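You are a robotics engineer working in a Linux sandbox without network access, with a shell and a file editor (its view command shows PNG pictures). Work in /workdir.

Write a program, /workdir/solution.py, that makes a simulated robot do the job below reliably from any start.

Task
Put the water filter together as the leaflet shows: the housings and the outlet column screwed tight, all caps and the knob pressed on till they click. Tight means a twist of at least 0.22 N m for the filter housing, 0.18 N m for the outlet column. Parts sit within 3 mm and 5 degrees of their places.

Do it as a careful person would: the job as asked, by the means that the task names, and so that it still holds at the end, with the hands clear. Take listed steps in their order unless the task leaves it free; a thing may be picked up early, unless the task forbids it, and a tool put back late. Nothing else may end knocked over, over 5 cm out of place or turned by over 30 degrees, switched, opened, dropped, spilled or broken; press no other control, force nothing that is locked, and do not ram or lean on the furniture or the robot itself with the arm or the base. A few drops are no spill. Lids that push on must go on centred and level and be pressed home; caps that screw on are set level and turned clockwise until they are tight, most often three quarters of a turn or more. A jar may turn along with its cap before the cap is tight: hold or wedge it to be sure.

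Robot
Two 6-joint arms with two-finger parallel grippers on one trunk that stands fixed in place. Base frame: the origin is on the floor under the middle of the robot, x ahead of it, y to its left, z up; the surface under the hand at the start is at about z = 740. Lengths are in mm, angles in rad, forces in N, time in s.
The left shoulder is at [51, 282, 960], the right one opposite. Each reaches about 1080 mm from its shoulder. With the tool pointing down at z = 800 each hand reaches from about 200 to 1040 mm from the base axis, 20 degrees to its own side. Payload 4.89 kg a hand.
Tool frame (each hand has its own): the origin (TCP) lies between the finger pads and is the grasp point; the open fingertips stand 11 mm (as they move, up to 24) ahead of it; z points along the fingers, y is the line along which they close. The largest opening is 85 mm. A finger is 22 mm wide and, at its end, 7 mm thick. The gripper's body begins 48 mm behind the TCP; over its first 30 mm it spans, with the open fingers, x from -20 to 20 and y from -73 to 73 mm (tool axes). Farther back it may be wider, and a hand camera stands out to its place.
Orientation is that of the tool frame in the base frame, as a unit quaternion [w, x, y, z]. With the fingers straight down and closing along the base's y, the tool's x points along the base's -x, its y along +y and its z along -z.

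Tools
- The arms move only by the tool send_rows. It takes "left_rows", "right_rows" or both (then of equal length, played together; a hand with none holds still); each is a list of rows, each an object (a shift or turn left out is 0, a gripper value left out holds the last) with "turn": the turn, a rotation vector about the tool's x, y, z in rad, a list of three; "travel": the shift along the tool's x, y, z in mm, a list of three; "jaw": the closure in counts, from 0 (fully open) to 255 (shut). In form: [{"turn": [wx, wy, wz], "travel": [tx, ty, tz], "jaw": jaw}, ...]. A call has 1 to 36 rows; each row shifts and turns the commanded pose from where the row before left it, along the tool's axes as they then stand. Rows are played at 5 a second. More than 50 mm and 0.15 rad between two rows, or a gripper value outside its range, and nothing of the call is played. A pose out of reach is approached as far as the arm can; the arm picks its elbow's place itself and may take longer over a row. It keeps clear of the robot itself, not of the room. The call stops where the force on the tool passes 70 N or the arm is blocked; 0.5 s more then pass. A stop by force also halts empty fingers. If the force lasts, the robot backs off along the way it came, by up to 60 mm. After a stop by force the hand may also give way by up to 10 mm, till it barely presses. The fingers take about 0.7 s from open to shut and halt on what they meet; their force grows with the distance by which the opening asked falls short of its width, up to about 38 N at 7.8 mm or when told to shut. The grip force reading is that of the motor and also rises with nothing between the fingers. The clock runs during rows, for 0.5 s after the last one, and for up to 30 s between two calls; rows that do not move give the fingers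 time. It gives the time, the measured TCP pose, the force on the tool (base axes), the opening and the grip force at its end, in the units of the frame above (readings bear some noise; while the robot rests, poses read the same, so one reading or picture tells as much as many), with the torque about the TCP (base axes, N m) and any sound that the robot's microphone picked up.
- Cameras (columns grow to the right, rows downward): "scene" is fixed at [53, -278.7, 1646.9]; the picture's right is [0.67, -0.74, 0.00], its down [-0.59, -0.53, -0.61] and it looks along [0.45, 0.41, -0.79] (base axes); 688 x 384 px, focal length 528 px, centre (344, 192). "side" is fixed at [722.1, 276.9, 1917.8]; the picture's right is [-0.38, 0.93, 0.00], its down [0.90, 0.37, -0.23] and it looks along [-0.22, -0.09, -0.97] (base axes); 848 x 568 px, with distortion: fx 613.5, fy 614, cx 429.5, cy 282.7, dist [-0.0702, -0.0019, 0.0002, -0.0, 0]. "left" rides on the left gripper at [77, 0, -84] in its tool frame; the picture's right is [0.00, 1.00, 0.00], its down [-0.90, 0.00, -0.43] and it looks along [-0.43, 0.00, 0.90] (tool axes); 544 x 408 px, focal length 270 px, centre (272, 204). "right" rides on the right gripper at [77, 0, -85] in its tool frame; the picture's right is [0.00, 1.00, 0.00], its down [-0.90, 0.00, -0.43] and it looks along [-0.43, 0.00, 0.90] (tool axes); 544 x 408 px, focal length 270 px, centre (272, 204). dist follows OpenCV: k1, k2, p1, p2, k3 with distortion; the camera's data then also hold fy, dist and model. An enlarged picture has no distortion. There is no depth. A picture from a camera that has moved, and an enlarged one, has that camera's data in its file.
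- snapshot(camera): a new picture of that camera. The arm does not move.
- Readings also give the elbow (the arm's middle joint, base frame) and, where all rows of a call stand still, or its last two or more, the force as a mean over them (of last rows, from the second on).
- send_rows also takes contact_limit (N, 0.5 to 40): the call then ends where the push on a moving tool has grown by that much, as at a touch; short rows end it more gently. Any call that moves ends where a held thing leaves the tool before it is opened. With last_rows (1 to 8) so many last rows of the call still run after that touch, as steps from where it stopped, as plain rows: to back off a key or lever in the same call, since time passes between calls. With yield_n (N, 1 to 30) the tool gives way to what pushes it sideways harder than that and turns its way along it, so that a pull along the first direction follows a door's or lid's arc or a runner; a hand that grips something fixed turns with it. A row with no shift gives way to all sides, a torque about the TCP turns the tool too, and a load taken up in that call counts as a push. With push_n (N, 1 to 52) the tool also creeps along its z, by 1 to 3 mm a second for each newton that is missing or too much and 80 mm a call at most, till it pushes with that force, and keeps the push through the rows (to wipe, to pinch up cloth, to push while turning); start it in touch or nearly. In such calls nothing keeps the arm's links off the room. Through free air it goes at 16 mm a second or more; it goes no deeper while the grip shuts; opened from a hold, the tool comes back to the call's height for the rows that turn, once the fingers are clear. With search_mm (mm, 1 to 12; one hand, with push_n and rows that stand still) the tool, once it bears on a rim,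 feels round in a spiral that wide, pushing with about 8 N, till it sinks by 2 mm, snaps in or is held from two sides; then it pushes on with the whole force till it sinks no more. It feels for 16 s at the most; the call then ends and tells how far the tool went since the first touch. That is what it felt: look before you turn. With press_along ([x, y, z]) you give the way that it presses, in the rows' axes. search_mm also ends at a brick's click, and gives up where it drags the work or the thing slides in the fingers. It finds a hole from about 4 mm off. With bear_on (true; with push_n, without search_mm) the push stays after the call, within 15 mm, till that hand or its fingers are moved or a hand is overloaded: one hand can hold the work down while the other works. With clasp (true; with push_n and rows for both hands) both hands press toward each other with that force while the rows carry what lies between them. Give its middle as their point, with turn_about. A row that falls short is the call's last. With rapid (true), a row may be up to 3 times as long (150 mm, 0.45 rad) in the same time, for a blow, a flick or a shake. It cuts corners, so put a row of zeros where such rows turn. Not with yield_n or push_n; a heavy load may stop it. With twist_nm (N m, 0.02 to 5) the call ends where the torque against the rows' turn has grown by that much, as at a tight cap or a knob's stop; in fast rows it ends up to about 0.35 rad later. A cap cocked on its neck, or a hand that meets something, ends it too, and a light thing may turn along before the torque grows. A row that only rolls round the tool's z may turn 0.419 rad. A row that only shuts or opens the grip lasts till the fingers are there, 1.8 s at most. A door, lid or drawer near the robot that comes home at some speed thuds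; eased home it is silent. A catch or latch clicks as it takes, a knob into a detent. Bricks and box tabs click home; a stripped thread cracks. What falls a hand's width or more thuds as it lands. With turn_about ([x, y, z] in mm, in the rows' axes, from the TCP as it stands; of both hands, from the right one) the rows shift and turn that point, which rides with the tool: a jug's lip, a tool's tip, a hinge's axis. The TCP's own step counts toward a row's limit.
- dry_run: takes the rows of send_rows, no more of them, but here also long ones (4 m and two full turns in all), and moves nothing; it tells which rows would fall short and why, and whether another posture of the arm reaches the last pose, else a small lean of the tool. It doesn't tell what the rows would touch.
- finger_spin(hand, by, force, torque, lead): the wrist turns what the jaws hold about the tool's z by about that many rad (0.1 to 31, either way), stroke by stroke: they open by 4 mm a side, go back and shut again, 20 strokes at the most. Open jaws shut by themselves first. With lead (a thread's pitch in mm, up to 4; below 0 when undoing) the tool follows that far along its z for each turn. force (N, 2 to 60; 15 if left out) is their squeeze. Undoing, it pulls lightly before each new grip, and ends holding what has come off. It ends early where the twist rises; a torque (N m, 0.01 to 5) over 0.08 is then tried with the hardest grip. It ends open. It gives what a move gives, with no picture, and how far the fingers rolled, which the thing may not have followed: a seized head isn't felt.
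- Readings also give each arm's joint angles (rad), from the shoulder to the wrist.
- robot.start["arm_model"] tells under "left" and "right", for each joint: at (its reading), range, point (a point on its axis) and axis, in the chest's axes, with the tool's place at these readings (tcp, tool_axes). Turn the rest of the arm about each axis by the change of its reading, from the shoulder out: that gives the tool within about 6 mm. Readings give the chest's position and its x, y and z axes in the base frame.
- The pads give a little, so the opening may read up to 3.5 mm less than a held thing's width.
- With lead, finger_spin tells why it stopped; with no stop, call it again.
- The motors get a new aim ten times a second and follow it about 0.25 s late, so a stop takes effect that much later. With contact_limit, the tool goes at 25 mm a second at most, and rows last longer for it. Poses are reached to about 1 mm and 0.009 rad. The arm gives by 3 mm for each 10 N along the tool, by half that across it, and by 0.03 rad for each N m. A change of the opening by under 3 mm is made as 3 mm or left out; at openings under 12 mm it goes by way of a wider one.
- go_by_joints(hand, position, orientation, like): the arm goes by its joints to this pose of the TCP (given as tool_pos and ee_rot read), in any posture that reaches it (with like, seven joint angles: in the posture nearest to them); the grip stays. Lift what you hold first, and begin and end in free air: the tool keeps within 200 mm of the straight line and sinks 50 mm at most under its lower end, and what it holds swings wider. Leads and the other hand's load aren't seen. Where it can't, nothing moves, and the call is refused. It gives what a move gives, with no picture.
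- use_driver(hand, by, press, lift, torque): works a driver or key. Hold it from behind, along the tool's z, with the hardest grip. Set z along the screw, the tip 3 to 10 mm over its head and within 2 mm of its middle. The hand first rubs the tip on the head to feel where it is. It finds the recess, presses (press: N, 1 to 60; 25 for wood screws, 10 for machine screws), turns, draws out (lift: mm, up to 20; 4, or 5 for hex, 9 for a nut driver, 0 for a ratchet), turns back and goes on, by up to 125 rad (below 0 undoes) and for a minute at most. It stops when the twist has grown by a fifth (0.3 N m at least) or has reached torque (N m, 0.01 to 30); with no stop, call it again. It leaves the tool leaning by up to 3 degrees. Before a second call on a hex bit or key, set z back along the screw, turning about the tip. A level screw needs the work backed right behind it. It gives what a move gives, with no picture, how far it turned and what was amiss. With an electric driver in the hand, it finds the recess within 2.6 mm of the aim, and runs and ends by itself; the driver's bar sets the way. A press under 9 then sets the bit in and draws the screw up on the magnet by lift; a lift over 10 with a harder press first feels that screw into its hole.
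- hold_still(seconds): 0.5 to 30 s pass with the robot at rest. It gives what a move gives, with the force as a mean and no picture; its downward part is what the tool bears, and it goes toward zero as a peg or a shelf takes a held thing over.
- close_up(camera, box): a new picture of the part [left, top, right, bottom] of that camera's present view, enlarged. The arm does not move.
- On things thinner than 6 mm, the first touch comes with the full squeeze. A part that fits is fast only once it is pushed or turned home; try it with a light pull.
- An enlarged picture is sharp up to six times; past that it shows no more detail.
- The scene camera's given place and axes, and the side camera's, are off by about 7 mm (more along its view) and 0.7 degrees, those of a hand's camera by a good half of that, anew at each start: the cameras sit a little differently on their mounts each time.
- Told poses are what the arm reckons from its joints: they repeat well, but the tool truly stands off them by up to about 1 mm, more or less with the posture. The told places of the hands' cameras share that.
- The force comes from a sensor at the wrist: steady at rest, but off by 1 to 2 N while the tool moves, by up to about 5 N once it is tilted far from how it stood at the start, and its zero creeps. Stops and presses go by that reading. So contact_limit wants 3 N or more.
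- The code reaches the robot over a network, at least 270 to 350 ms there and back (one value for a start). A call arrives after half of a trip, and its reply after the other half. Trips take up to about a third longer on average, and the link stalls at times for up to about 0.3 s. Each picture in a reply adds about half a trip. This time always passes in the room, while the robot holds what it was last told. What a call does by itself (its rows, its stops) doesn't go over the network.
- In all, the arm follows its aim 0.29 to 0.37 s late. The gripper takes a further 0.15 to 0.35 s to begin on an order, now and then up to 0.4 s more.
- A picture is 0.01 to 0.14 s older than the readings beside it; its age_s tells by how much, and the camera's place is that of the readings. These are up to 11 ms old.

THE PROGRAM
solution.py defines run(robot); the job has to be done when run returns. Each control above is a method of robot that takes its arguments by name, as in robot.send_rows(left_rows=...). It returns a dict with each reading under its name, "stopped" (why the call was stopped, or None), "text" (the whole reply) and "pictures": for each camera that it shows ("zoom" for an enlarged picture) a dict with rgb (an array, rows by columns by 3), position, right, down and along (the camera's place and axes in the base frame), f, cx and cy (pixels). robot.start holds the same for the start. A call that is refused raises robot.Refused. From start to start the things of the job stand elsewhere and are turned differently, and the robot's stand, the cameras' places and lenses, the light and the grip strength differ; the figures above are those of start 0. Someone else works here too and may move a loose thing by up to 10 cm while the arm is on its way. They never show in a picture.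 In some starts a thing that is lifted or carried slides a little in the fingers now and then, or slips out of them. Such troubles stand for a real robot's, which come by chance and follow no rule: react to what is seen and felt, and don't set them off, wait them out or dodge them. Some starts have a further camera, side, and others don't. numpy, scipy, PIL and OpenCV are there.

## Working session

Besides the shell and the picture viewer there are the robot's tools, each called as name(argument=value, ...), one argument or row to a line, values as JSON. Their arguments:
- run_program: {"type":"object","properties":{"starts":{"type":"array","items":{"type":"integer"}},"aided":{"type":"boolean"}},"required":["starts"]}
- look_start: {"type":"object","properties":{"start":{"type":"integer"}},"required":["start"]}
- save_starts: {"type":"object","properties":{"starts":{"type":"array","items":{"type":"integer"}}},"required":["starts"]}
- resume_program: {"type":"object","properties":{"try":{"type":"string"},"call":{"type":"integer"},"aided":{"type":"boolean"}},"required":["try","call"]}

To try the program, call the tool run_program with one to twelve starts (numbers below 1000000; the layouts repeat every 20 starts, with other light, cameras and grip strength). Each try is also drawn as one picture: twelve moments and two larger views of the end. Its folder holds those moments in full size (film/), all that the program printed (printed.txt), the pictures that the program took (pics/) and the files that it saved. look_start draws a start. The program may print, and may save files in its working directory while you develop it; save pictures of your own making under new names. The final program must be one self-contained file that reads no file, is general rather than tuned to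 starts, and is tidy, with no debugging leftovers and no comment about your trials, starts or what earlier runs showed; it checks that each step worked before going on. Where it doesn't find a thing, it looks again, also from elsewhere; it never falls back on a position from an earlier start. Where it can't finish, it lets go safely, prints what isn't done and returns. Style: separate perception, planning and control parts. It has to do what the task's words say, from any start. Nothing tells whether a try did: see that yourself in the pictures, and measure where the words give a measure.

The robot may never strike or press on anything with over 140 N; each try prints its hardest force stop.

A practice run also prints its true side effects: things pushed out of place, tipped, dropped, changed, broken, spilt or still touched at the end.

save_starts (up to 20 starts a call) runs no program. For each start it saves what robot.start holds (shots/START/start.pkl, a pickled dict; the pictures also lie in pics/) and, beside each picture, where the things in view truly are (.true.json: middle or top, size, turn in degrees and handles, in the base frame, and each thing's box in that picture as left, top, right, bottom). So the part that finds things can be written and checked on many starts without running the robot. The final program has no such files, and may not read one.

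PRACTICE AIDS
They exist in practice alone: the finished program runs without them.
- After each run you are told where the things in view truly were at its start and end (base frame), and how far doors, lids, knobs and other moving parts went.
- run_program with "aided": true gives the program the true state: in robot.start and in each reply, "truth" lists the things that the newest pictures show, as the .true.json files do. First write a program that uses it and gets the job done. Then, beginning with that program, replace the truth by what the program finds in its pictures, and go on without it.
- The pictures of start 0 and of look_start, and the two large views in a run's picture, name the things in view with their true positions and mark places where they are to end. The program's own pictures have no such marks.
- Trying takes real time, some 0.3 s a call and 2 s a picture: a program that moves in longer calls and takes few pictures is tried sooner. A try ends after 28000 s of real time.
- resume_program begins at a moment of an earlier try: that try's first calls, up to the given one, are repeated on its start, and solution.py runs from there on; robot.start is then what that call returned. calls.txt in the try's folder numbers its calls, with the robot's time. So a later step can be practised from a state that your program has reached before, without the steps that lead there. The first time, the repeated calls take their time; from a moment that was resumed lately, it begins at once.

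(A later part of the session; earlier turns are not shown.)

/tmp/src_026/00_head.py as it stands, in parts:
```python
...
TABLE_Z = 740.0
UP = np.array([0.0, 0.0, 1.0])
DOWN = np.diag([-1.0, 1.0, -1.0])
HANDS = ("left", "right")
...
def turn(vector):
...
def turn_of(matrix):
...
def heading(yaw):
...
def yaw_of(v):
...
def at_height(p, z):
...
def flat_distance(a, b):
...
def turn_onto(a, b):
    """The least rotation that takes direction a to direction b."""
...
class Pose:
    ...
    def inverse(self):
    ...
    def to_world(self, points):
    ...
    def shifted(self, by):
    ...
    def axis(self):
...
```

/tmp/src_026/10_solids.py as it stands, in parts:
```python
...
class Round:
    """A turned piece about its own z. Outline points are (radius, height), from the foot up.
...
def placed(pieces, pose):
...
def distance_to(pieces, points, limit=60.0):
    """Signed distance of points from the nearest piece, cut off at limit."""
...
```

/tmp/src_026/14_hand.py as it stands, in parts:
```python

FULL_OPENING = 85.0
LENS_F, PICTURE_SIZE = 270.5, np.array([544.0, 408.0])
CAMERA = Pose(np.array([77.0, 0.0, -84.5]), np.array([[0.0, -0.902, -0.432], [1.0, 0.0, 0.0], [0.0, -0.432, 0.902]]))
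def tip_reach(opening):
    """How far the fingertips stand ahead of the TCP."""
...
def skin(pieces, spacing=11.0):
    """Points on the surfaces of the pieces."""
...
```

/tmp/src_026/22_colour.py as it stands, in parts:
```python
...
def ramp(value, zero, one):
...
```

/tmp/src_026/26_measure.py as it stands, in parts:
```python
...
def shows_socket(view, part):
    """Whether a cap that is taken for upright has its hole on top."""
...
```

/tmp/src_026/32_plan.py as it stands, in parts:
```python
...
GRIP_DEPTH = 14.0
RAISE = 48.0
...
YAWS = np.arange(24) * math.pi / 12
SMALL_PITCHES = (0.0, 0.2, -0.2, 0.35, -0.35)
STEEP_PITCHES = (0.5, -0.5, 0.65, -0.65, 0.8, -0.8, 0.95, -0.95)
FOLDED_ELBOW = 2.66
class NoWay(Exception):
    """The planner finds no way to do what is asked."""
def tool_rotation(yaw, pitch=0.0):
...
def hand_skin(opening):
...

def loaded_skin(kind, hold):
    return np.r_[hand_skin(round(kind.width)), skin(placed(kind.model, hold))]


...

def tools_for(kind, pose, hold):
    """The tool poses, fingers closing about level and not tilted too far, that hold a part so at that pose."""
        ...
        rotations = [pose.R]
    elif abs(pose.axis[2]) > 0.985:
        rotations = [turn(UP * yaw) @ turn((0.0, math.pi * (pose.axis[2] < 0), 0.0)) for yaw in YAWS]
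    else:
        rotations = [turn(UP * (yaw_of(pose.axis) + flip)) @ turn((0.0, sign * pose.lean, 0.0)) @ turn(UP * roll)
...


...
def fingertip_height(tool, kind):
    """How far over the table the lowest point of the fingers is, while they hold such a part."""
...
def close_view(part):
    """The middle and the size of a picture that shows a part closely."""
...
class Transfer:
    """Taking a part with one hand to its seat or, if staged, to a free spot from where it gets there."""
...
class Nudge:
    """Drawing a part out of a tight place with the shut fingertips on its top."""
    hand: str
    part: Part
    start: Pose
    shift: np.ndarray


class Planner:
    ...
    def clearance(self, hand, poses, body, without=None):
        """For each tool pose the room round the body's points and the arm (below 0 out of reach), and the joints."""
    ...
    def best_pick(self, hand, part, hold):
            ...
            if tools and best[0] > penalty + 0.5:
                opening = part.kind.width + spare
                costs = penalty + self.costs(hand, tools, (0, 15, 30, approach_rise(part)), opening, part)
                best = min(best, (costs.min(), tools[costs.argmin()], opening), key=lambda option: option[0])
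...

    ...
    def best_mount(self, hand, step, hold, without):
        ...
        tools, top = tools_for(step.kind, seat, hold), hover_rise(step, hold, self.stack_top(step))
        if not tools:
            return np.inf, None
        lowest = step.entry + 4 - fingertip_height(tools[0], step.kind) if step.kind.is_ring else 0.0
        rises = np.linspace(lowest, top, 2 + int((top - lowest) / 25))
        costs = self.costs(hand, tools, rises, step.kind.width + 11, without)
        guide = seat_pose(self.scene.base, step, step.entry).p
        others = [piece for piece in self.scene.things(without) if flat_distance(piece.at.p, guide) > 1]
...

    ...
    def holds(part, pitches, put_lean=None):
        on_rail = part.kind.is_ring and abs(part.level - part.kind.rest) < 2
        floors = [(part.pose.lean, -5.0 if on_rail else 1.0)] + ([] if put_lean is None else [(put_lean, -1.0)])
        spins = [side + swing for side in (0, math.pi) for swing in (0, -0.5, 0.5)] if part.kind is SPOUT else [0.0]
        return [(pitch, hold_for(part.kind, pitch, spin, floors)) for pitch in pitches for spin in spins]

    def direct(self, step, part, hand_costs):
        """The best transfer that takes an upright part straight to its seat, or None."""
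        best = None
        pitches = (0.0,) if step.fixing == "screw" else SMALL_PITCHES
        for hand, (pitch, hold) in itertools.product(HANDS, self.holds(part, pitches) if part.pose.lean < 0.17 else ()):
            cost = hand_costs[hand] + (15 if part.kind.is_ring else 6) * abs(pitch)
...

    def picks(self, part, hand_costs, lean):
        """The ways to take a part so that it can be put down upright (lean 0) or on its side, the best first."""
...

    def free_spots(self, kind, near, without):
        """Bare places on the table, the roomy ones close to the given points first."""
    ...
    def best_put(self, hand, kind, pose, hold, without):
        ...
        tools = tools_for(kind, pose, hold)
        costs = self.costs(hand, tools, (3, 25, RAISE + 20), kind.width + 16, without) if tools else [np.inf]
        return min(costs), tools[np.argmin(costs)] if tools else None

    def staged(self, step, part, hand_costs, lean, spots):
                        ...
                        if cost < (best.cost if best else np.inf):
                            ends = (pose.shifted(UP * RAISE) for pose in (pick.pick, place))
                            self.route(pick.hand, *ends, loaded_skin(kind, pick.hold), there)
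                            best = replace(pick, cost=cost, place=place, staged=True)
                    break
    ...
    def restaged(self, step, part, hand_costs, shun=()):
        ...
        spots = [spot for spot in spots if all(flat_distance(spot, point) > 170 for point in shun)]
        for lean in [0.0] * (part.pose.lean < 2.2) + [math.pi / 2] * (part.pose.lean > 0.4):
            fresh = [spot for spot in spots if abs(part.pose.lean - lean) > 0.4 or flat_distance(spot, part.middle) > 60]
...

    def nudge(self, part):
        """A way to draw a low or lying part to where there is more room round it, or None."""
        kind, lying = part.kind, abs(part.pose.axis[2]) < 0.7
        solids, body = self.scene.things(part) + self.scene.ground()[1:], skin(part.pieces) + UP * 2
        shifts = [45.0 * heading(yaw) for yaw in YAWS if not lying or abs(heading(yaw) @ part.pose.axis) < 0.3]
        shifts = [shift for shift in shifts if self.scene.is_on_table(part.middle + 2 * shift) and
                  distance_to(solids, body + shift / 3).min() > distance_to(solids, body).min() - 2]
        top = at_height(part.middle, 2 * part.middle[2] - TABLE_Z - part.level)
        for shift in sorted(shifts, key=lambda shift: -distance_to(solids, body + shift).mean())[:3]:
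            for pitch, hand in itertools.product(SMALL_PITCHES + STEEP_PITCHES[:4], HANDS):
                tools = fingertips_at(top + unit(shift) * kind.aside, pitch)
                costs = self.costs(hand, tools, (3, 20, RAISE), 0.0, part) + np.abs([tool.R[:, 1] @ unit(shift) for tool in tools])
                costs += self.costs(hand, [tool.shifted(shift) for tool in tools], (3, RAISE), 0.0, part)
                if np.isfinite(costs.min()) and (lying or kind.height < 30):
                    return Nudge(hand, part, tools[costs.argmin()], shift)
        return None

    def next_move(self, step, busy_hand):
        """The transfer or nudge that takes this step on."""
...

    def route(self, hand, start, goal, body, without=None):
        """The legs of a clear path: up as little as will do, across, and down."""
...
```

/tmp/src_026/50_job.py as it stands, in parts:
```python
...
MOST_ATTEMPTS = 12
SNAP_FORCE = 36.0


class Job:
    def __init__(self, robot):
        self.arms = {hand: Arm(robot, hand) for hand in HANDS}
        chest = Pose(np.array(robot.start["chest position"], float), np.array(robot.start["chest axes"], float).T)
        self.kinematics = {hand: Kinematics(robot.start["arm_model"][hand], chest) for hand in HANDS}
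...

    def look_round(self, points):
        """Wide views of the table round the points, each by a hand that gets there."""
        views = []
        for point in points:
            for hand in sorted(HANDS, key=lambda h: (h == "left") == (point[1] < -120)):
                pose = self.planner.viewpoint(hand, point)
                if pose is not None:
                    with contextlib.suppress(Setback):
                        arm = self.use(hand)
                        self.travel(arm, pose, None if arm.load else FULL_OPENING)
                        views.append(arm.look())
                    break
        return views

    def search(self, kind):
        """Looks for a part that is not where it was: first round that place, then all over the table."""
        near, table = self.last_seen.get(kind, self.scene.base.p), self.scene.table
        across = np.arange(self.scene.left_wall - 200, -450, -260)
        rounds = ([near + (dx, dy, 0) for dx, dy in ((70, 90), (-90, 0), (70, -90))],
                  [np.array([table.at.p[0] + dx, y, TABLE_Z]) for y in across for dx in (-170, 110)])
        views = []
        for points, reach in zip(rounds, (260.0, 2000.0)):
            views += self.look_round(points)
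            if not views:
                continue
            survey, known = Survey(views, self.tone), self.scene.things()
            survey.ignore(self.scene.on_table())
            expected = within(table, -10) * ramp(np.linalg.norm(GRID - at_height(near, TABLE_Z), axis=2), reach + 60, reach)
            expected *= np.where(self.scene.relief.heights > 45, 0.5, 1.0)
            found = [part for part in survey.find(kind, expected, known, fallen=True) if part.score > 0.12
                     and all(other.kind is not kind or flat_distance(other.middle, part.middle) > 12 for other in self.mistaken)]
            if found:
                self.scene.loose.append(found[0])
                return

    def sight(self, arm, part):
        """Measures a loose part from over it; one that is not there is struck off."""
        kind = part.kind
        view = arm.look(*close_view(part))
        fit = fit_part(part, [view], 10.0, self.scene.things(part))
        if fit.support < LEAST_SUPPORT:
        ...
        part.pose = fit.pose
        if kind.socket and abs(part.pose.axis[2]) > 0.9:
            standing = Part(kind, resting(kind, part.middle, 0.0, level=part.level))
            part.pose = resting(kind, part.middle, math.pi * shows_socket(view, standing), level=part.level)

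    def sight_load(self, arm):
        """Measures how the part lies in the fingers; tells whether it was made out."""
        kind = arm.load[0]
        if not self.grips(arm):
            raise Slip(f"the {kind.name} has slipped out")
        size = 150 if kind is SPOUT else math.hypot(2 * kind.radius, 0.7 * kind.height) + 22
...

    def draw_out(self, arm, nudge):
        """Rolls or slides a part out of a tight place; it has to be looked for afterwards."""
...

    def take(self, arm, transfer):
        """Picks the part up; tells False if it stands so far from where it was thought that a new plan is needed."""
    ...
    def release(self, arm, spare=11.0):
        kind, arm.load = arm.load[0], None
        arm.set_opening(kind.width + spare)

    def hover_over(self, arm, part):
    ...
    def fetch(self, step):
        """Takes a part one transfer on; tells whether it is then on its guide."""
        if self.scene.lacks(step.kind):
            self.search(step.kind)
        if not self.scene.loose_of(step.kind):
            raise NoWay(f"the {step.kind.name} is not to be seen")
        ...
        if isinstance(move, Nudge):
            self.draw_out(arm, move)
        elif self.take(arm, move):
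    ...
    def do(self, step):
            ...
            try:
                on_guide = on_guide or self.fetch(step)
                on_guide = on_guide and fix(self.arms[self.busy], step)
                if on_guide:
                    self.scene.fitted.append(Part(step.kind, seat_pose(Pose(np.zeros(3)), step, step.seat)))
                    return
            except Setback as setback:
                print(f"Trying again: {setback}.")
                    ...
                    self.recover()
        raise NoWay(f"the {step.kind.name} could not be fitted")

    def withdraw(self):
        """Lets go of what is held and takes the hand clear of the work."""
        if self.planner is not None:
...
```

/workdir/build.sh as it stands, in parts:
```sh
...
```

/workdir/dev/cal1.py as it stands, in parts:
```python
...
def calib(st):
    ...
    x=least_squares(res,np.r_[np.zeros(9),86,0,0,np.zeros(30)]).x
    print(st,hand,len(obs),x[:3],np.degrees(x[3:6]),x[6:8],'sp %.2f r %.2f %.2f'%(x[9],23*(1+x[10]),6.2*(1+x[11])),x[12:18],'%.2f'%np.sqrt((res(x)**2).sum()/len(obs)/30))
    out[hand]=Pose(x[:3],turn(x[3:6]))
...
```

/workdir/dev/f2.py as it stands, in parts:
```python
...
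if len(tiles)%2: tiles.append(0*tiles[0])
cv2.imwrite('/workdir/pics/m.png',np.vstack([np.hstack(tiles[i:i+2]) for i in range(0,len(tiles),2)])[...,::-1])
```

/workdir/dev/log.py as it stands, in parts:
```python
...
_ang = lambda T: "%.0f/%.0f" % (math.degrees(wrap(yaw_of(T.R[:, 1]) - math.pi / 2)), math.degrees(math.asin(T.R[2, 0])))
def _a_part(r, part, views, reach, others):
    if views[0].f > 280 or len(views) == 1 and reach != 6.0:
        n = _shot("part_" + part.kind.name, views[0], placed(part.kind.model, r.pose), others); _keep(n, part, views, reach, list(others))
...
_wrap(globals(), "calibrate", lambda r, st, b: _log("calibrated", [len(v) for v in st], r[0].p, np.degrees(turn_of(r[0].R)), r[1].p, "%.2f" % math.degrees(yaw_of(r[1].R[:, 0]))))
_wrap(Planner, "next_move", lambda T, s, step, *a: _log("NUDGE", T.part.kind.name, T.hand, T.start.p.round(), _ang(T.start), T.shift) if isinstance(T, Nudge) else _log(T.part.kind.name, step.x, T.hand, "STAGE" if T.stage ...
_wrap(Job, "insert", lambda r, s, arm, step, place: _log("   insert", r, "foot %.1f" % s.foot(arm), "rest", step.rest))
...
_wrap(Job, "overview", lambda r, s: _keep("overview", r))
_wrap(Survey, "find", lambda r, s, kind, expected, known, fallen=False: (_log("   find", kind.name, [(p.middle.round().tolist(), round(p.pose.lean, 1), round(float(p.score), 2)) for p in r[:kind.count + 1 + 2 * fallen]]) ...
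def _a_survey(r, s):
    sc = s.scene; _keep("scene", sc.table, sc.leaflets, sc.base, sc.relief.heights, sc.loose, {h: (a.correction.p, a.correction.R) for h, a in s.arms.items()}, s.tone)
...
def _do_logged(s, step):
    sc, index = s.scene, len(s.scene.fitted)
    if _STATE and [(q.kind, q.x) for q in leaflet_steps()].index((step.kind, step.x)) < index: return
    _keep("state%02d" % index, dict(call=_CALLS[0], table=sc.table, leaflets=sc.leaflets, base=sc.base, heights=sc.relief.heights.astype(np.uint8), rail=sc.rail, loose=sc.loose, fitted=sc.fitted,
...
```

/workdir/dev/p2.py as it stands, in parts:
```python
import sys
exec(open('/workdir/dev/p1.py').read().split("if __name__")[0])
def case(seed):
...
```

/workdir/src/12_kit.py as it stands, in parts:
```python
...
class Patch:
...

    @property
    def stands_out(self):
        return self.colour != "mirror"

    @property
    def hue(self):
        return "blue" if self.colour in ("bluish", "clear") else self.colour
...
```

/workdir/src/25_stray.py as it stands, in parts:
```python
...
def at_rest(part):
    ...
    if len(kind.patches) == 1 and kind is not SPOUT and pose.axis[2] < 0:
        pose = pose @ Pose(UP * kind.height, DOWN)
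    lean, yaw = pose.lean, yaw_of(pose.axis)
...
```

```bash
cd /workdir && cat > /tmp/e.py <<'EOF'
exec(open('/workdir/dev/ed.py').read())
P='32_plan.py'
sub(P,'''def loaded_skin(kind, hold):
    return np.r_[hand_skin(round(kind.width)), skin(placed(kind.model, hold))]
''','''def grip_width(kind, hold):
    """What the fingers close on: the part's width or, if they hold it by its ends, its height."""
    return kind.height if abs(hold.axis[1]) > 0.8 else kind.width


def loaded_skin(kind, hold):
    return np.r_[hand_skin(round(grip_width(kind, hold))), skin(placed(kind.model, hold))]
''')
sub(P,'''def tools_for(kind, pose, hold):''','''def holds_by_ends(kind):
    """The poses of a lying part in the frame of a tool that comes from above and closes on its ends."""
    tcp = np.array([min(GRIP_DEPTH, kind.radius - 5) - tip_reach(kind.height), 0.0, kind.height / 2])
    return [Pose(tcp, np.array([[0.0, 0.0, 1.0], [side, 0.0, 0.0], [0.0, side, 0.0]])).inverse() for side in (1, -1)]


def tools_for(kind, pose, hold):''')
sub(P,'''    elif abs(pose.axis[2]) > 0.985:
        rotations = [turn(UP * yaw) @ turn((0.0, math.pi * (pose.axis[2] < 0), 0.0)) for yaw in YAWS]
''','''    elif abs(pose.axis[2]) > 0.75:
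        sense = math.copysign(1.0, pose.axis[2])
        rotations = [turn_onto(UP, sense * pose.axis) @ turn(UP * yaw) @ (np.eye(3) if sense > 0 else DOWN) for yaw in YAWS]
''')
sub(P,'''    """Drawing a part out of a tight place with the shut fingertips on its top."""
    hand: str
    part: Part
    start: Pose
    shift: np.ndarray
''','''    """Rolling a lying part out of a tight place under the shut fingertips; they reach over its top by overlap."""
    hand: str
    part: Part
    start: Pose
    way: np.ndarray
    overlap: float
''')
sub(P,"                opening = part.kind.width + spare\n","                opening = grip_width(part.kind, hold) + spare\n")
sub(P,'''        floors = [(part.pose.lean, -5.0 if on_rail else 1.0)] + ([] if put_lean is None else [(put_lean, -1.0)])
''','''        floors = [(part.pose.lean, -5.0 if on_rail else 1.0)]
        floors += [(put_lean, -1.0)] if put_lean is not None and not part.kind.is_ring else []
''')
sub(P,'"""The best transfer that takes an upright part straight to its seat, or None."""','"""The best transfer that takes a roughly upright part straight to its seat, or None."""')
sub(P,"if part.pose.lean < 0.17 else ()):","if part.pose.lean < 0.6 else ()):")
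between(P,'    def picks(self','    def free_spots','''    def hold_tiers(self, part, lean):
        """Lists of (penalty, hold) with which a part can be put down at that lean, the usual ones first."""
        kind, halfway = part.kind, (part.pose.lean + lean) / 2

        def pitched(offsets):
            return [(3 * abs(offset), hold) for offset in offsets for sign in ((1, -1) if halfway > 0.2 else (1,))
                    for _, hold in self.holds(part, (sign * (halfway + offset),), lean)]

        if abs(part.pose.lean - lean) > 0.4:
            yield pitched((0.0, 0.17, -0.17))
            yield pitched((0.35, -0.35))
            return
        yield pitched(SMALL_PITCHES)
        shifts = [(side * 6.0, 0.0, 0.0) for side in (-1, 1)]
        yield [(1 + penalty, hold.shifted(shift)) for penalty, hold in pitched(SMALL_PITCHES[:3]) for shift in shifts]
        if lean and kind.height > 50:
            yield [(1 + penalty, hold.shifted(hold.axis * share * kind.height))
                   for penalty, hold in pitched(SMALL_PITCHES[:3]) for share in (0.22, 0.44)]
        if lean and kind.height < 75:
            yield [(1.0, hold.shifted(shift)) for hold in holds_by_ends(kind) for shift in [np.zeros(3)] + shifts]
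        yield pitched(STEEP_PITCHES)

    def picks(self, part, hand_costs, lean):
        """The ways to take a part so that it can be put down upright (lean 0) or on its side, the best first."""
        picks = []
        for tier in self.hold_tiers(part, lean):
            for hand, (penalty, hold) in itertools.product(HANDS, tier):
                cost, pick, opening = self.best_pick(hand, part, hold)
                if pick:
                    picks.append(Transfer(hand, part, hold, pick, opening, cost + hand_costs[hand] + penalty))
            if any(pick.cost < 2.0 for pick in picks):
                break
        return sorted(picks, key=lambda pick: pick.cost)

''')
sub(P,'''        costs = self.costs(hand, tools, (3, 25, RAISE + 20), kind.width + 16, without) if tools else [np.inf]
        return min(costs), tools[np.argmin(costs)] if tools else None
''','''        if not tools:
            return np.inf, None
        lowest = max(3.0, 2 - fingertip_height(tools[0], kind)) if kind.is_ring else 3.0
        costs = self.costs(hand, tools, (lowest, 25, RAISE + 20), grip_width(kind, hold) + 16, without)
        return costs.min(), tools[costs.argmin()]
''')
sub(P,'''                            ends = (pose.shifted(UP * RAISE) for pose in (pick.pick, place))
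                            self.route(pick.hand, *ends, loaded_skin(kind, pick.hold), there)
''','''                            start, end = (pose.shifted(UP * RAISE) for pose in (pick.pick, place))
                            self.route(pick.hand, self.rest[pick.hand], start, hand_skin(round(pick.opening)), there)
                            self.route(pick.hand, start, end, loaded_skin(kind, pick.hold), there)
''')
sub(P,"[math.pi / 2] * (part.pose.lean > 0.4):","[math.pi / 2] * (part.pose.lean > 0.7 and not part.kind.is_ring):")
between(P,'    def nudge(self','    def next_move','''    def nudge(self, part):
        """A way to roll a lying part to where there is more room round it, or None."""
        solids, body = self.scene.things(part) + self.scene.ground()[1:], skin(part.pieces)
        body = body[body[:, 2] > part.middle[2] - 1]
        ways = [side * heading(yaw_of(part.pose.axis) + math.pi / 2) for side in (-1, 1)]
        way = max(ways, key=lambda way: distance_to(solids, body + way * 20).mean())
        if abs(part.pose.axis[2]) > 0.3 or not self.scene.is_on_table(part.middle + way * 80):
            return None
        top = part.middle + UP * (part.kind.radius + tip_reach(0.0))
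        for overlap, hand in itertools.product((20.0, 14.0, 9.0, 6.0, 3.5), HANDS):
            tools = [Pose(top + way * (FINGER_WIDTH / 2 - overlap), tool_rotation(yaw_of(way) + flip)) for flip in (0.0, math.pi)]
            costs = sum(self.costs(hand, [tool.shifted(way * along) for tool in tools], (0, 20, RAISE), 0.0, part)
                        for along in (0.0, 45.0))
            if np.isfinite(costs.min()):
                return Nudge(hand, part, tools[costs.argmin()], way, overlap)
        return None

''')
sub('14_hand.py','FULL_OPENING = 85.0','FULL_OPENING, FINGER_WIDTH = 85.0, 22.0')
sub(P,'''    def route(self''','''    def standpoints(self, hand, point):
        """Up to three tool poses from which the camera sees the point from near by and from different sides."""
        options = []
        for yaw in YAWS[::2]:
            poses = [Pose(at_height(point, z) - back * heading(yaw), tool_rotation(yaw))
                     for z in point[2] + np.array([170, 220, 280]) for back in (50, 0, 110)]
            room, joints = self.clearance(hand, poses, hand_skin(85))
            eyes = [(pose @ CAMERA).p for pose in poses]
            options += [(pose, eye) for pose, eye, free, fold in zip(poses, eyes, room, joints[:, 2]) if free > 15 and fold < FOLDED_ELBOW
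                        and distance_to(self.scene.things(), np.linspace(eye, point, 30)[:-2]).min() > 0][:1]
        groups = itertools.combinations(options, min(len(options), 3))
        group = max(groups, key=lambda group: min((math.dist(a[1], b[1]) for a, b in itertools.combinations(group, 2)), default=0))
        return [pose for pose, _ in group]

    def route(self''')
J='50_job.py'
between(J,'    def look_round(self','    def sight(self','''    def look_round(self, points):
        """Wide views of the table round the points, each by a hand that gets there."""
        views = []
        for point in points:
            for hand in hands_by_side(point):
                pose = self.planner.viewpoint(hand, point)
                if pose is not None:
                    views += self.look_from(hand, pose)
                    break
        return views

    def look_from(self, hand, pose, *zoom):
        """A list with the view from that tool pose; it is empty if the hand does not get there."""
        with contextlib.suppress(Setback):
            arm = self.use(hand)
            self.travel(arm, pose, None if arm.load else FULL_OPENING)
            return [arm.look(*zoom)]
        return []

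    def inspect(self, guess):
        """What close views from several sides make of a part that wide views have hinted at."""
        kind, (middle, size) = guess.kind, close_view(guess)
        options = [(hand, self.planner.standpoints(hand, middle)) for hand in hands_by_side(middle)]
        hand, poses = max(options, key=lambda option: len(option[1]))
        views = [view for pose in poses for view in self.look_from(hand, pose, middle, 1.3 * size + 30)]
        if not views:
            return guess
        search = Search(views, self.tone, kind, self.scene)
        return search.best_at(guess.pose.to_world(search.mark), [guess.pose])

    def search(self, kind):
        """Looks for a part that is not where it was: first round that place, then all over the table."""
        near, table = self.last_seen.get(kind, self.scene.base.p), self.scene.table
        across = np.arange(self.scene.left_wall - 200, -450, -260)
        rounds = ([near + (dx, dy, 0) for dx, dy in ((70, 90), (-90, 0), (70, -90))],
                  [np.array([table.at.p[0] + dx, y, TABLE_Z]) for y in across for dx in (-170, 110)])
        views, found = [], []
        for points, reach in zip(rounds, (260.0, 2000.0)):
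            views += self.look_round(points)
            expected = within(table, -10) * ramp(np.linalg.norm(GRID - at_height(near, TABLE_Z), axis=2), reach + 60, reach)
            expected *= np.where(self.scene.relief.heights > 45, 0.5, 1.0)
            guesses = Search(views, self.tone, kind, self.scene).guesses(expected) if views else []
            for guess in [guess for guess in guesses if guess.score > 0.1 and self.doubts(guess) < 2][:3]:
                if not any(part.score > SURE_SCORE for part in found):
                    found.append(self.inspect(guess))
            if any(part.score > SURE_SCORE for part in found):
                break
        best = max(found, key=lambda part: part.score, default=None)
        if best and best.score > LEAST_SCORE:
            self.scene.loose.append(at_rest(best))

    def doubts(self, part):
        """How often such a part has been taken to be at that place and was not."""
        return sum(other.kind is part.kind and flat_distance(other.middle, part.middle) < 12 for other in self.mistaken)

''')
sub(J,'''SNAP_FORCE = 36.0
''','''SNAP_FORCE = 36.0
LEAST_SCORE, SURE_SCORE = 0.25, 0.45


def hands_by_side(point):
    return HANDS[::-1] if point[1] < -120 else HANDS
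''')
sub(J,'''        if kind.socket and abs(part.pose.axis[2]) > 0.9:
            standing = Part(kind, resting(kind, part.middle, 0.0, level=part.level))
            part.pose = resting(kind, part.middle, math.pi * shows_socket(view, standing), level=part.level)
''','''        if kind.socket and abs(part.pose.axis[2]) > 0.6:
            standing = part.pose if part.pose.axis[2] > 0 else upended(part).pose
            part.pose = standing
            part.pose = upended(part).pose if shows_socket(view, part) else standing
''')
sub(J,'''            standing = part.pose if part.pose.axis[2] > 0 else upended(part).pose
            part.pose = standing
            part.pose = upended(part).pose if shows_socket(view, part) else standing
''','''            standing = part if part.pose.axis[2] > 0 else part.upended
            part.pose = (standing.upended if shows_socket(view, standing) else standing).pose
''')
sub('12_kit.py','''    @property
    def level(self):''','''    @property
    def upended(self):
        return replace(self, pose=self.pose @ Pose(UP * self.kind.height, DOWN))

    @property
    def level(self):''')
sub('25_stray.py','''        pose = pose @ Pose(UP * kind.height, DOWN)''','''        pose = part.upended.pose''')
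sub(J,'''        kind = arm.load[0]
        return kind.width - 4.5 < arm.opening < kind.width + 3
''','''        return -4.5 < arm.opening - grip_width(*arm.load) < 3
''')
between(J,'    def draw_out(self','    def take(self','''    def roll_out(self, arm, nudge):
        """Rolls a part out of a tight place, each stroke ending before its top leaves the fingertips."""
        part, thought, rolled = nudge.part, nudge.part.middle, 0.0
        self.travel(arm, nudge.start.shifted(UP * RAISE), 50.0)
        self.sight(arm, part)
        arm.set_opening(0.0)
        start = nudge.start.shifted(nudge.way * (nudge.way @ (part.middle - thought)) + UP * 8)
        while rolled < 20:
            overlap = min(nudge.overlap + rolled, FINGER_WIDTH - 2)
            arm.move(start.shifted(nudge.way * (nudge.overlap + rolled - overlap)), 15.0)
            if not arm.lower(12.0, 4.0, 2.0):
                break
            arm.move(arm.aim.shifted(nudge.way * 2 * (overlap - 1)), 3.0)
            arm.rise(8.0)
            rolled += overlap - 1
        arm.rise(RAISE)
        self.scene.loose.remove(part)
        self.last_seen[part.kind] = part.middle + nudge.way * rolled

''')
sub(J,"self.draw_out(arm, move)","self.roll_out(arm, move)")
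sub(J,'''        kind, arm.load = arm.load[0], None
        arm.set_opening(kind.width + spare)
''','''        width, arm.load = grip_width(*arm.load), None
        arm.set_opening(width + spare)
''')
sub(J,'''        if self.scene.lacks(step.kind):
            self.search(step.kind)
        if not self.scene.loose_of(step.kind):''','''        if not self.scene.loose_of(step.kind):''')
sub(J,'''                on_guide = on_guide or self.fetch(step)
''','''                if not on_guide and self.scene.lacks(step.kind):
                    self.search(step.kind)
                if ring := self.scene.lies_seated(step):
                    self.scene.loose.remove(ring)
                    break
                on_guide = on_guide or self.fetch(step)
''')
sub(J,'''                if on_guide:
                    self.scene.fitted.append(Part(step.kind, seat_pose(Pose(np.zeros(3)), step, step.seat)))
                    return
''','''                if on_guide:
                    break
''')
sub(J,'''        raise NoWay(f"the {step.kind.name} could not be fitted")
''','''        else:
            raise NoWay(f"the {step.kind.name} could not be fitted")
        self.scene.fitted.append(Part(step.kind, seat_pose(Pose(np.zeros(3)), step, step.seat)))
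''')
L='/workdir/dev/log.py'
sub(L,"def _a_part(r, part, views, reach, others):\n    if views[0].f > 280 or len(views) == 1 and reach != 6.0:","def _a_part(r, part, views, reach, others, freely=False):\n    if reach == 10.0:")
sub(L,"_ang(T.start), T.shift)","_ang(T.start), T.way, T.overlap)")
between(L,'_wrap(Survey, "find"','def _a_survey','''_brief = lambda p: "%s/%d:%.2f" % (p.middle.round().astype(int).tolist(), math.degrees(p.pose.lean), p.score)
_wrap(Survey, "find", lambda r, s, kind, expected, known: isinstance(s, Search) or _log("   find", kind.name, *map(_brief, r[:kind.count + 1])))
_wrap(Search, "guesses", lambda r, s, expected: (_log("   guesses", s.kind.name, *map(_brief, r[:4])), _keep("search%d" % _CALLS[0], s.views, s.kind, s.known, _JOB[0].scene.lookalikes(s.kind), s.floors, expected.astype(np.float16))))
def _a_best(r, s, spot, poses=()):
    if poses:
        n = [_shot("insp_" + s.kind.name, v, r.pieces, s.known) for v in s.views][0]; _keep("insp%d" % _CALLS[0], s.views, s.kind, s.known, _JOB[0].scene.lookalikes(s.kind), s.floors, spot, list(poses))
        _log("   inspect", n, len(s.views), _brief(r), "rest", _brief(at_rest(r)))
_wrap(Search, "best_at", _a_best)
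def _a_socket(r, view, part): _keep("socket%d_%d" % (_CALLS[0], r), view, part)
_wrap(globals(), "shows_socket", _a_socket)
''')
EOF
python3 /tmp/e.py && ./build.sh dev/log.py && cat dev/p1.py | head -40; ls runs/026_*/socket*.pkl | wc -l;  ls runs/026_*/socket*_1.pkl | wc -l
```

```text
2585 solution.py
import sys
exec(open('/workdir/dev/load.py').read())
args=sys.argv[1:]
def scene_of(st):
    runs=sorted(r for r in glob.glob('/workdir/runs/*_start*/state00.pkl') if int(r.split('start')[1].split('/')[0])%20==st)
    if not runs: return None,None
    sc,P,d=state_of(runs[-1].split('/')[-2],0); return sc,P.kinematics
ang=lambda T:'%4.0f/%3.0f'%(math.degrees(wrap(yaw_of(T.R[:,1])-math.pi/2)),math.degrees(math.asin(T.R[2,0])))
def simulate(sc,K,verbose):
    P=Planner(sc,K); hand='left'; at=dict(P.rest); line=''
    for step in leaflet_steps():
        for k in range(6):
            t0=time.time()
            try:
                T=P.next_move(step,hand); (T.hand!=hand and (P.route(hand,at[hand],P.rest[hand],hand_skin(60)),at.update({hand:P.rest[hand]}))); hand=T.hand; t1=time.time()
                P.route(hand,at[hand],T.pick.shifted(UP*approach_rise(T.part)),hand_skin(round(T.opening)),T.part)
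                sc.loose.remove(T.part)
                body=loaded_skin(T.part.kind,T.hold)
                goal=T.place.shifted(UP*(RAISE if T.staged else hover_rise(step,T.hold,P.stack_top(step))))
                legs=P.route(hand,T.pick.shifted(UP*RAISE),goal,body); at[hand]=goal.shifted(UP*30)
                if not T.staged: tt=P.touch(hand,step,T.place,1.0)
            except NoWay as e:
                print('   FAIL',step.kind.name,e,[p.middle.round() for p in sc.loose if p.kind is step.kind]); break
            if verbose or T.cost>4 or time.time()-t0>8 or (T.staged and step.kind is not HOUSING): print('  ',T.part.kind.name,hand,'STAGE' if T.staged else '',T.pick.p.round(),ang(T.pick),T.opening,'->',T.place.p.round(),ang(T.place),'cost %.1f'%T.cost,'z %.0f'%max(p.p[2] for p in legs[1]),'t %.1f %.1f'%(t1-t0,time.time()-t1), '')
            line+=hand[0].upper() if T.staged else hand[0]
            if not T.staged: break
            sc.loose.append(Part(T.part.kind,T.place@T.hold))
        sc.fitted.append(Part(step.kind,seat_pose(NOFIX,step,step.seat)))
    print('  ',line)
if __name__=='__main__':
  for st in map(int,args):
    t=time.time(); sc,K=scene_of(st); print('start',st)
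    if sc: simulate(sc,K,len(args)==1); print('   t=%.0f'%(time.time()-t))
72
2
```

```bash
cd /workdir && cat > dev/k3.py <<'EOF'
exec(open('/workdir/dev/load.py').read())
res=[]
for f in sorted(glob.glob('runs/0[2-9]*/socket*.pkl')):
    run,name=f.split('/')[1],f.split('/')[2][:-4]; view,part=load(run,name)
    radius, top = part.kind.socket, part.kind.height
    rim = Round(((radius, top - 0.1), (radius, top)), rims=((radius, top),), sides=False)
    fit=fit_solid([view], [rim], [part.pose], (0.5, 0.5, 0.3, 0, 0, 0), 1.0, size_sigma=0.02)
    res.append((fit.support,fit.scale,run,name,view,part,rim))
res.sort(key=lambda r:-r[0]); tiles=[]
for s,sc,run,name,view,part,rim in res[:int(sys.argv[1])]:
    u=view.project(part.pose.to_world(UP*part.kind.height)); k=150/(40/view.pixel_size(part.middle))
    t=cv2.warpAffine(view.rgb,np.float32([[k,0,75-k*u[0]],[0,k,75-k*u[1]]]),(150,150)); cv2.putText(t,'%.2f %.2f'%(s,sc),(2,12),0,.45,(255,0,0),1); tiles.append(t)
while len(tiles)%8: tiles.append(0*tiles[0])
cv2.imwrite('pics/m.png',np.vstack([np.hstack(tiles[i:i+8]) for i in range(0,len(tiles),8)])[...,::-1]); print(len(res),np.round([r[0] for r in res],2))
EOF
python3 dev/k3.py 24
```

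```text
72 [1.   1.   1.   1.   1.   0.93 0.88 0.84 0.79 0.75 0.73 0.41 0.22 0.17 0.08 0.07 0.06 0.05 0.04 0.03 0.03 0.03 0.03 0.03 0.02 0.02 0.02 0.02 0.02 0.02 0.02
 0.02 0.02 0.01 0.01 0.01 0.01 0.01 0.01 0.01 0.01 0.01 0.01 0.01 0.01 0.01 0.01 0.01 0.   0.   0.   0.   0.   0.   0.   0.   0.   0.   0.   0.   0.   0.
 0.   0.   0.   0.   0.   0.   0.   0.   0.   0.  ]
```

View /workdir/pics/m.png

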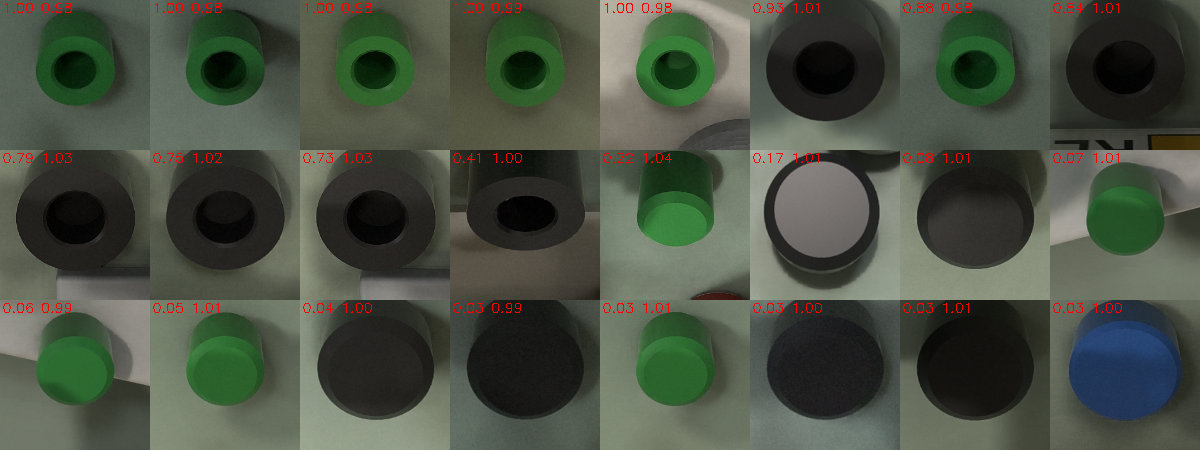

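```bash
cd /workdir && cat > dev/drop.py <<'EOF'


# ---------------- drop test (development only; run aided): the real job, but the fingers let parts fall ----------------
_SETBACKS[0] = 10 ** 6
_SEEN, _RNG, _DROP, _CHANCE = set(), [None], [None], [0.0]
_getattr = _Robot.__getattr__
def _getattr2(s, name):
    f = _getattr(s, name)
    def call(**kw):
        rep = f(**kw)
        if name in ("snapshot", "close_up") and rep.get("truth"):
            T = rep["truth"]; T = T["things"] if isinstance(T, dict) else T
            held = any(a.load for a in _JOB[0].arms.values())
            for t in T:
                key = (t["name"], tuple(t.get("centre") or ()), t.get("tilt"))
                if key not in _SEEN and not held:
                    _SEEN.add(key)
                    if _JOB[0].scene is not None and _JOB[0].scene.loose: _log("   TRUE", *key, "yaw", t.get("yaw"))
        return rep
    return call
_Robot.__getattr__ = _getattr2
_take = Job.take
def _take2(s, arm, T):
    if _RNG[0].random() < _CHANCE[0]: _DROP[0] = int(_RNG[0].choice([1, 2, 2, 3, 3, 3, 4, 5, 6, 7, 8, 10]))
    _CHANCE[0] = 0.12 if T.part.kind is HOUSING and _DROP[0] is None else 0.0
    return _take(s, arm, T)
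Job.take = _take2
_follow = Arm.follow
def _follow2(s, legs, opening=None, **o):
    if _DROP[0] and s.load and not o:
        poses = [p for leg in legs for p in leg]; n = _DROP[0]
        if n > len(poses) and len(poses) <= 3 and n > 3 and np.allclose(poses[-1].p[:2], s.aim.p[:2]): _DROP[0] -= 3; return _follow(s, legs, opening, **o)
        _DROP[0] = None; rows = []
        for pose in poses[:n + 2]:
            change, s.aim = s.aim.inverse() @ pose, pose
            rows.append({"travel": change.p.tolist(), "turn": turn_of(change.R).tolist()})
        (kind, hold), s.load = s.load, None
        rows[min(n, len(rows)) - 1]["jaw"] = s.jaw(grip_width(kind, hold) + 6); s.play(rows); s.aim = s.pose; s.stopped = "left the tool"
        _log("   DROPPED", kind.name, "at", s.pose.p, "row", n)
        raise Slip("the %s was dropped on purpose" % kind.name)
    return _follow(s, legs, opening, **o)
Arm.follow = _follow2
_CHANCES = {"inlet cap": .8, "seal": .55, "riser pipe": .55, "retainer cap": .45, "housing": .25, "outlet washer": .8, "outlet column": .6, "spout": .8, "knob": .7}
def _run(robot):
    job, dead, result = Job(robot), set(), []
    _RNG[0] = np.random.default_rng(int(abs(sum(robot.start["left_tool_pos"]) * 1000)) + int(np.asarray(robot.start["pictures"]["left"]["rgb"], float).sum()))
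    job.survey()
    for step in leaflet_steps():
        if step.x not in dead:
            _CHANCE[0] = _CHANCES.get(step.kind.name, .3) * (time.time() - _T0 < 4200); _DROP[0] = None
            try: job.do(step); continue
            except NoWay as e:
                _log("==== FAILED", e); result.append(str(e)); dead.add(step.x)
                with contextlib.suppress(NoWay): job.recover()
                stuck = [p for p in job.scene.loose_of(step.kind)]
        if job.scene.lacks(step.kind): job.scene.fitted.append(Part(step.kind, Pose(np.array([0, 0, -900.0]))))
    _print("FAILED:", result); job.withdraw()
_print2 = print
def print(*a, **k):
    if "file" in k: return _print2(*a, **k)
    _log("PRINT", *a)
EOF
sed -i 's/    sc, index = s.scene, len(s.scene.fitted)/    sc, index = s.scene, [(q.kind, q.x) for q in leaflet_steps()].index((step.kind, step.x))/; s/    if _STATE and \[(q.kind, q.x) for q in leaflet_steps()\].index((step.kind, step.x)) < index: return/    if _STATE and index < len(sc.fitted): return/' dev/log.py && ./build.sh dev/log.py dev/drop.py
cat > dev/p4.py <<'EOF'
# planner on fallen parts: random rest poses near the kit position
exec(open('/workdir/dev/p1.py').read().split("if __name__")[0])
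import collections
rng=np.random.default_rng(int(sys.argv[1])); out=collections.Counter()
for trial in range(int(sys.argv[2])):
    runs=sorted(glob.glob('/workdir/runs/02[45]_start*/state19.pkl')); run=runs[rng.integers(len(runs))].split('/')[-2]
    i=int(rng.choice([0,1,4,5,7,10,11,13,16,17,19])); sc,P,d=state_of(run,i); step=leaflet_steps()[i]; kind=step.kind
    olds=sc.loose_of(kind); old=olds[0]
    for o in olds[1:]: o.kind=replace(kind,name='other')
    sc.loose.remove(old); solids=sc.things()+sc.ground()[1:]
    lean=0.0 if kind.is_ring else math.pi/2 if kind.height>50 or rng.random()<.7 else 0.0
    for _ in range(200):
        yaw=rng.uniform(0,7); way=heading(yaw+math.pi/2); p=old.middle+rng.normal(size=3)*30
        gap=lambda p:distance_to(solids,skin(Part(kind,resting(kind,p,lean,yaw)).pieces,6)+UP*2).min()
        if gap(p)>0 and sc.is_on_table(p): break
    for _ in range(int(rng.uniform(0,50))):
        if gap(p+2*way)>0 and sc.is_on_table(p+20*way): p=p+2*way
    part=Part(kind,resting(kind,p,lean,yaw)); sc.loose.append(part); t0=time.time()
    try:
        T=P.next_move(step,'left'); r='nudge%.0f'%T.overlap if isinstance(T,Nudge) else 'clear' if T.part is not part else 'ends' if abs(T.hold.axis[1])>.8 else 'same' if T.staged and abs((T.place@T.hold).lean-lean)<.3 else 'ok'
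    except NoWay as e: r='FAIL'
    out[r]+=1
    if r=='FAIL' or time.time()-t0>25: print(run,i,kind.name,p.round(),'lean %.1f yaw %.2f gap %.0f'%(lean,yaw,gap(p)),r,'%.0fs'%(time.time()-t0),flush=True)
print(out)
EOF
export OMP_NUM_THREADS=1; (timeout 500 python3 dev/p4.py 1 60 > /tmp/a.txt 2>&1 &  timeout 500 python3 dev/p4.py 2 60 > /tmp/b.txt 2>&1; wait); cat /tmp/a.txt /tmp/b.txt
```

```text
2646 solution.py
025_start16 4 riser pipe [664.   1. 752.] lean 1.6 yaw 3.19 gap 0 FAIL 19s
Traceback (most recent call last):
  File "/workdir/dev/p4.py", line 20, in <module>
    T=P.next_move(step,'left'); r='nudge%.0f'%T.overlap if isinstance(T,Nudge) else 'clear' if T.part is not part else 'ends' if abs(T.hold.axis[1])>.8 else 'same' if T.staged and abs((T.place@T.hold).lean-lean)<.3 else 'ok'
  File "/workdir/src/32_plan.py", line 373, in next_move
    move = self.onward(step, hand_costs) or self.clearing(step, hand_costs)
                                            ~~~~~~~~~~~~~^^^^^^^^^^^^^^^^^^
  File "/workdir/src/32_plan.py", line 348, in clearing
    its_step = [other for other in leaflet_steps() if other.kind is part.kind][-1]
               ~~~~~~~~~~~~~~~~~~~~~~~~~~~~~~~~~~~~~~~~~~~~~~~~~~~~~~~~~~~~~~~^^^^
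IndexError: list index out of range
025_start19 1 seal [391. 168. 781.] lean 0.0 yaw 1.40 gap -6 FAIL 54s
025_start16 17 outlet column [786. -20. 799.] lean 1.6 yaw 2.95 gap 21 FAIL 4s
025_start15 5 riser pipe [ 518. -109.  799.] lean 1.6 yaw 6.23 gap 1 FAIL 18s
025_start7 19 knob [361.  86. 817.] lean 1.6 yaw 6.43 gap 1 FAIL 6s
Counter({'ok': 35, 'same': 19, 'FAIL': 4, 'clear': 1, 'nudge20': 1})
```

```bash
cd /workdir && cat dev/top.py && sed -i 's/    for o in olds\[1:\]: o.kind=replace(kind,name=.other.)/    sc.loose_of=lambda k,sc=sc,h=olds[1:]:[q for q in sc.loose if q.kind is k and q not in h]/' dev/p4.py && cat > dev/p5.py <<'EOF'
# p5.py RUN:STEP:x:y:lean:yaw ... top views round a fallen part
exec(open('/workdir/dev/load.py').read()); tiles=[]
for a in sys.argv[1:]:
    run,i,x,y,lean,yaw=a.split(':'); sc,P,d=state_of(run,int(i)); step=leaflet_steps()[int(i)]; sc.loose.remove(sc.loose_of(step.kind)[0])
    part=Part(step.kind,resting(step.kind,np.array([float(x),float(y),0]),float(lean),float(yaw)))
    g=np.arange(-150,150,1.0); X,Y=np.meshgrid(-g,-g,indexing='ij'); im=np.zeros((300,300,3),np.uint8)
    for z in (3,12,25,40,70,110,150):
        pts=np.stack([X+float(x),Y+float(y),0*X+740+z],-1)
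        im[distance_to(sc.things()+sc.floors(),pts,3)<0]=(60+z,60+z,60+z); im[(distance_to([sc.relief],pts,3)<0)&(im[...,2]<60+z)]=(100+z,60,0); im[distance_to(part.pieces,pts,3)<0]=(0,255,0)
    tiles.append(im)
cv2.imwrite('pics/m.png',np.hstack(tiles)[...,::-1])
EOF
python3 dev/p5.py 025_start16:4:664:1:1.57:3.19 025_start15:5:518:-109:1.57:6.23 025_start7:19:361:86:1.57:6.43 025_start16:17:786:-20:1.57:2.95
```

```text
exec(open('/workdir/dev/load.py').read())
def top(sc, marks=()):
    h=sc.relief.heights; im=np.zeros(h.shape+(3,),np.uint8)+np.where(within(sc.table,0),200,120).astype(np.uint8)[...,None]
    im[h>0]=np.stack([np.clip(255-h[h>0]*2,0,255),np.clip(200-h[h>0]*1.5,0,255),np.full((h>0).sum(),255)],1)
    for z,col in ((TABLE_Z+8,(255,150,0)),(TABLE_Z+60,(160,60,0))):
        g=GRID.copy(); g[...,2]=z
        im[distance_to(sc.things()+sc.rail,g)<0]=col
    g0=GRID[0,0]; d1=GRID[1,0]-g0; d2=GRID[0,1]-g0
    im=cv2.resize(im,None,fx=2,fy=2,interpolation=cv2.INTER_NEAREST)
    def px(p): 
        r=np.linalg.lstsq(np.stack([d1[:2],d2[:2]],1),(np.asarray(p)-g0)[:2],rcond=None)[0]; return (int(r[1]*2),int(r[0]*2))
    for p in sc.loose: cv2.putText(im,p.kind.name[:6],px(p.middle),0,0.4,(0,0,0),1)
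    for m in marks: cv2.circle(im,px(m),3,(0,160,0),-1)
    return im
if __name__=='__main__':
    ims=[top(state_of(r,int(i))[0]) for r,i in (a.split(':') for a in sys.argv[1:])]
    cv2.imwrite('/workdir/pics/m.png',np.concatenate(ims,0)); print(ims[0].shape, GRID[0,0],GRID[-1,-1])
```

View /workdir/pics/m.png

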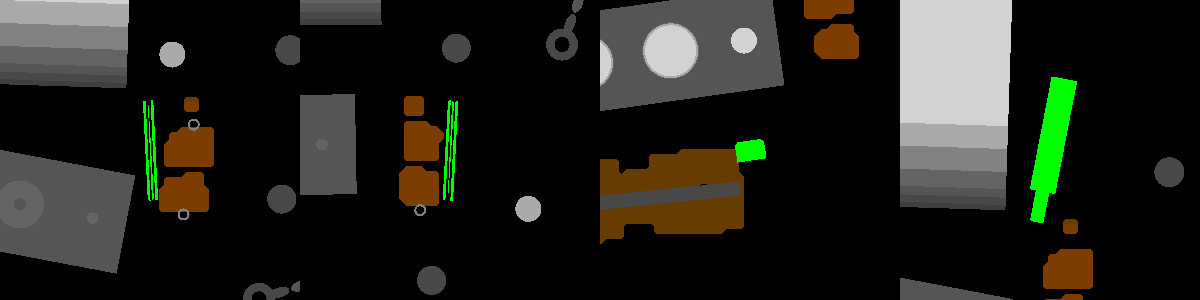

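```bash
cd /workdir && cat > /tmp/t.py <<'EOF'
exec(open('/workdir/dev/load.py').read())
def mk(a):
    run,i,x,y,lean,yaw=a.split(':'); sc,P,d=state_of(run,int(i)); step=leaflet_steps()[int(i)]; sc.loose.remove(sc.loose_of(step.kind)[0])
    part=Part(step.kind,resting(step.kind,np.array([float(x),float(y),0]),float(lean),float(yaw))); sc.loose.append(part); return sc,P,step,part
hc={'left':0,'right':.4}
sc,P,step,part=mk('025_start7:19:361:86:1.5708:6.43')
for lean in (0,math.pi/2): print([(p.hand,round(p.cost,1)) for p in P.picks(part,hc,lean)][:6])
print(P.restaged(step,part,hc) is not None, P.nudge(part) is not None)
sc,P,step,part=mk('025_start15:5:518:-109:1.5708:6.23')
way=heading(6.23-math.pi/2); top=part.middle+UP*(6+tip_reach(0))
for ov in (20,14,9,6,3.5):
    tools=[Pose(top+way*(11-ov),tool_rotation(yaw_of(way)+f)) for f in (0,math.pi)]
    print(ov,[P.clearance(h,tools,hand_skin(0),part)[0].round(1) for h in HANDS],[distance_to([sc.relief],t.to_world(hand_skin(0))).min().round(1) for t in tools],[distance_to(sc.things(part),t.to_world(hand_skin(0))).min().round(1) for t in tools])
EOF
python3 /tmp/t.py
```

```text
[]
[]
False False
20 [array([-1., -1.]), array([-1., -1.])] [np.float64(-2.5), np.float64(-2.5)] [np.float64(0.5), np.float64(0.5)]
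14 [array([-1., -1.]), array([-1., -1.])] [np.float64(-2.5), np.float64(-2.5)] [np.float64(-1.0), np.float64(-1.0)]
9 [array([-1., -1.]), array([-1., -1.])] [np.float64(-1.8), np.float64(-1.8)] [np.float64(3.4), np.float64(3.4)]
6 [array([1.2, 1.2]), array([1.2, 1.2])] [np.float64(1.2), np.float64(1.2)] [np.float64(6.3), np.float64(6.3)]
3.5 [array([3.7, 3.7]), array([3.7, 3.7])] [np.float64(3.7), np.float64(3.7)] [np.float64(8.8), np.float64(8.8)]
```

```bash
cd /workdir && cat >> /tmp/t.py <<'EOF'
print('nudge',P.nudge(part) is not None, part.pose.axis, part.middle)
for al in (0,45): print([P.clearance('left',[t.shifted(way*al+UP*r) for r in (0,20,48)],hand_skin(0),part)[0].round(1) for t in tools])
sc,P,step,part=mk('025_start7:19:361:86:1.5708:6.43')
for tier in P.hold_tiers(part,math.pi/2):
    best=None
    for pen,hold in tier:
        for t in tools_for(KNOB,part.pose,hold):
            pts=t.to_world(hand_skin(round(grip_width(KNOB,hold)+9)))
            r=(P.clearance('left',[t],hand_skin(round(grip_width(KNOB,hold)+9)),part)[0][0],distance_to([sc.relief],pts).min(),distance_to(sc.floors(),pts).min(),distance_to(sc.things(part),pts).min())
            if best is None or min(r[1:])>min(best[1:]): best=r
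    print(len(tier),np.round(best,1))
EOF
python3 /tmp/t.py | tail -8
```

```text
3.5 [array([3.7, 3.7]), array([3.7, 3.7])] [np.float64(3.7), np.float64(3.7)] [np.float64(8.8), np.float64(8.8)]
nudge False [ 1.   -0.05 -0.  ] [ 518. -109.  746.]
[array([ 3.7,  8.8, 21.8]), array([ 3.7,  8.8, 21.8])]
[array([-4.6, -4.6,  1.5]), array([-4.6, -4.6,  1.5])]
10 [-28.4  -2.5   1.9  -1.3]
12 [-22.7  -2.5   1.9  -0.8]
6 [0.2 7.5 4.6 0.2]
16 [-1.4 -2.5 -2.1 -1.4]
```

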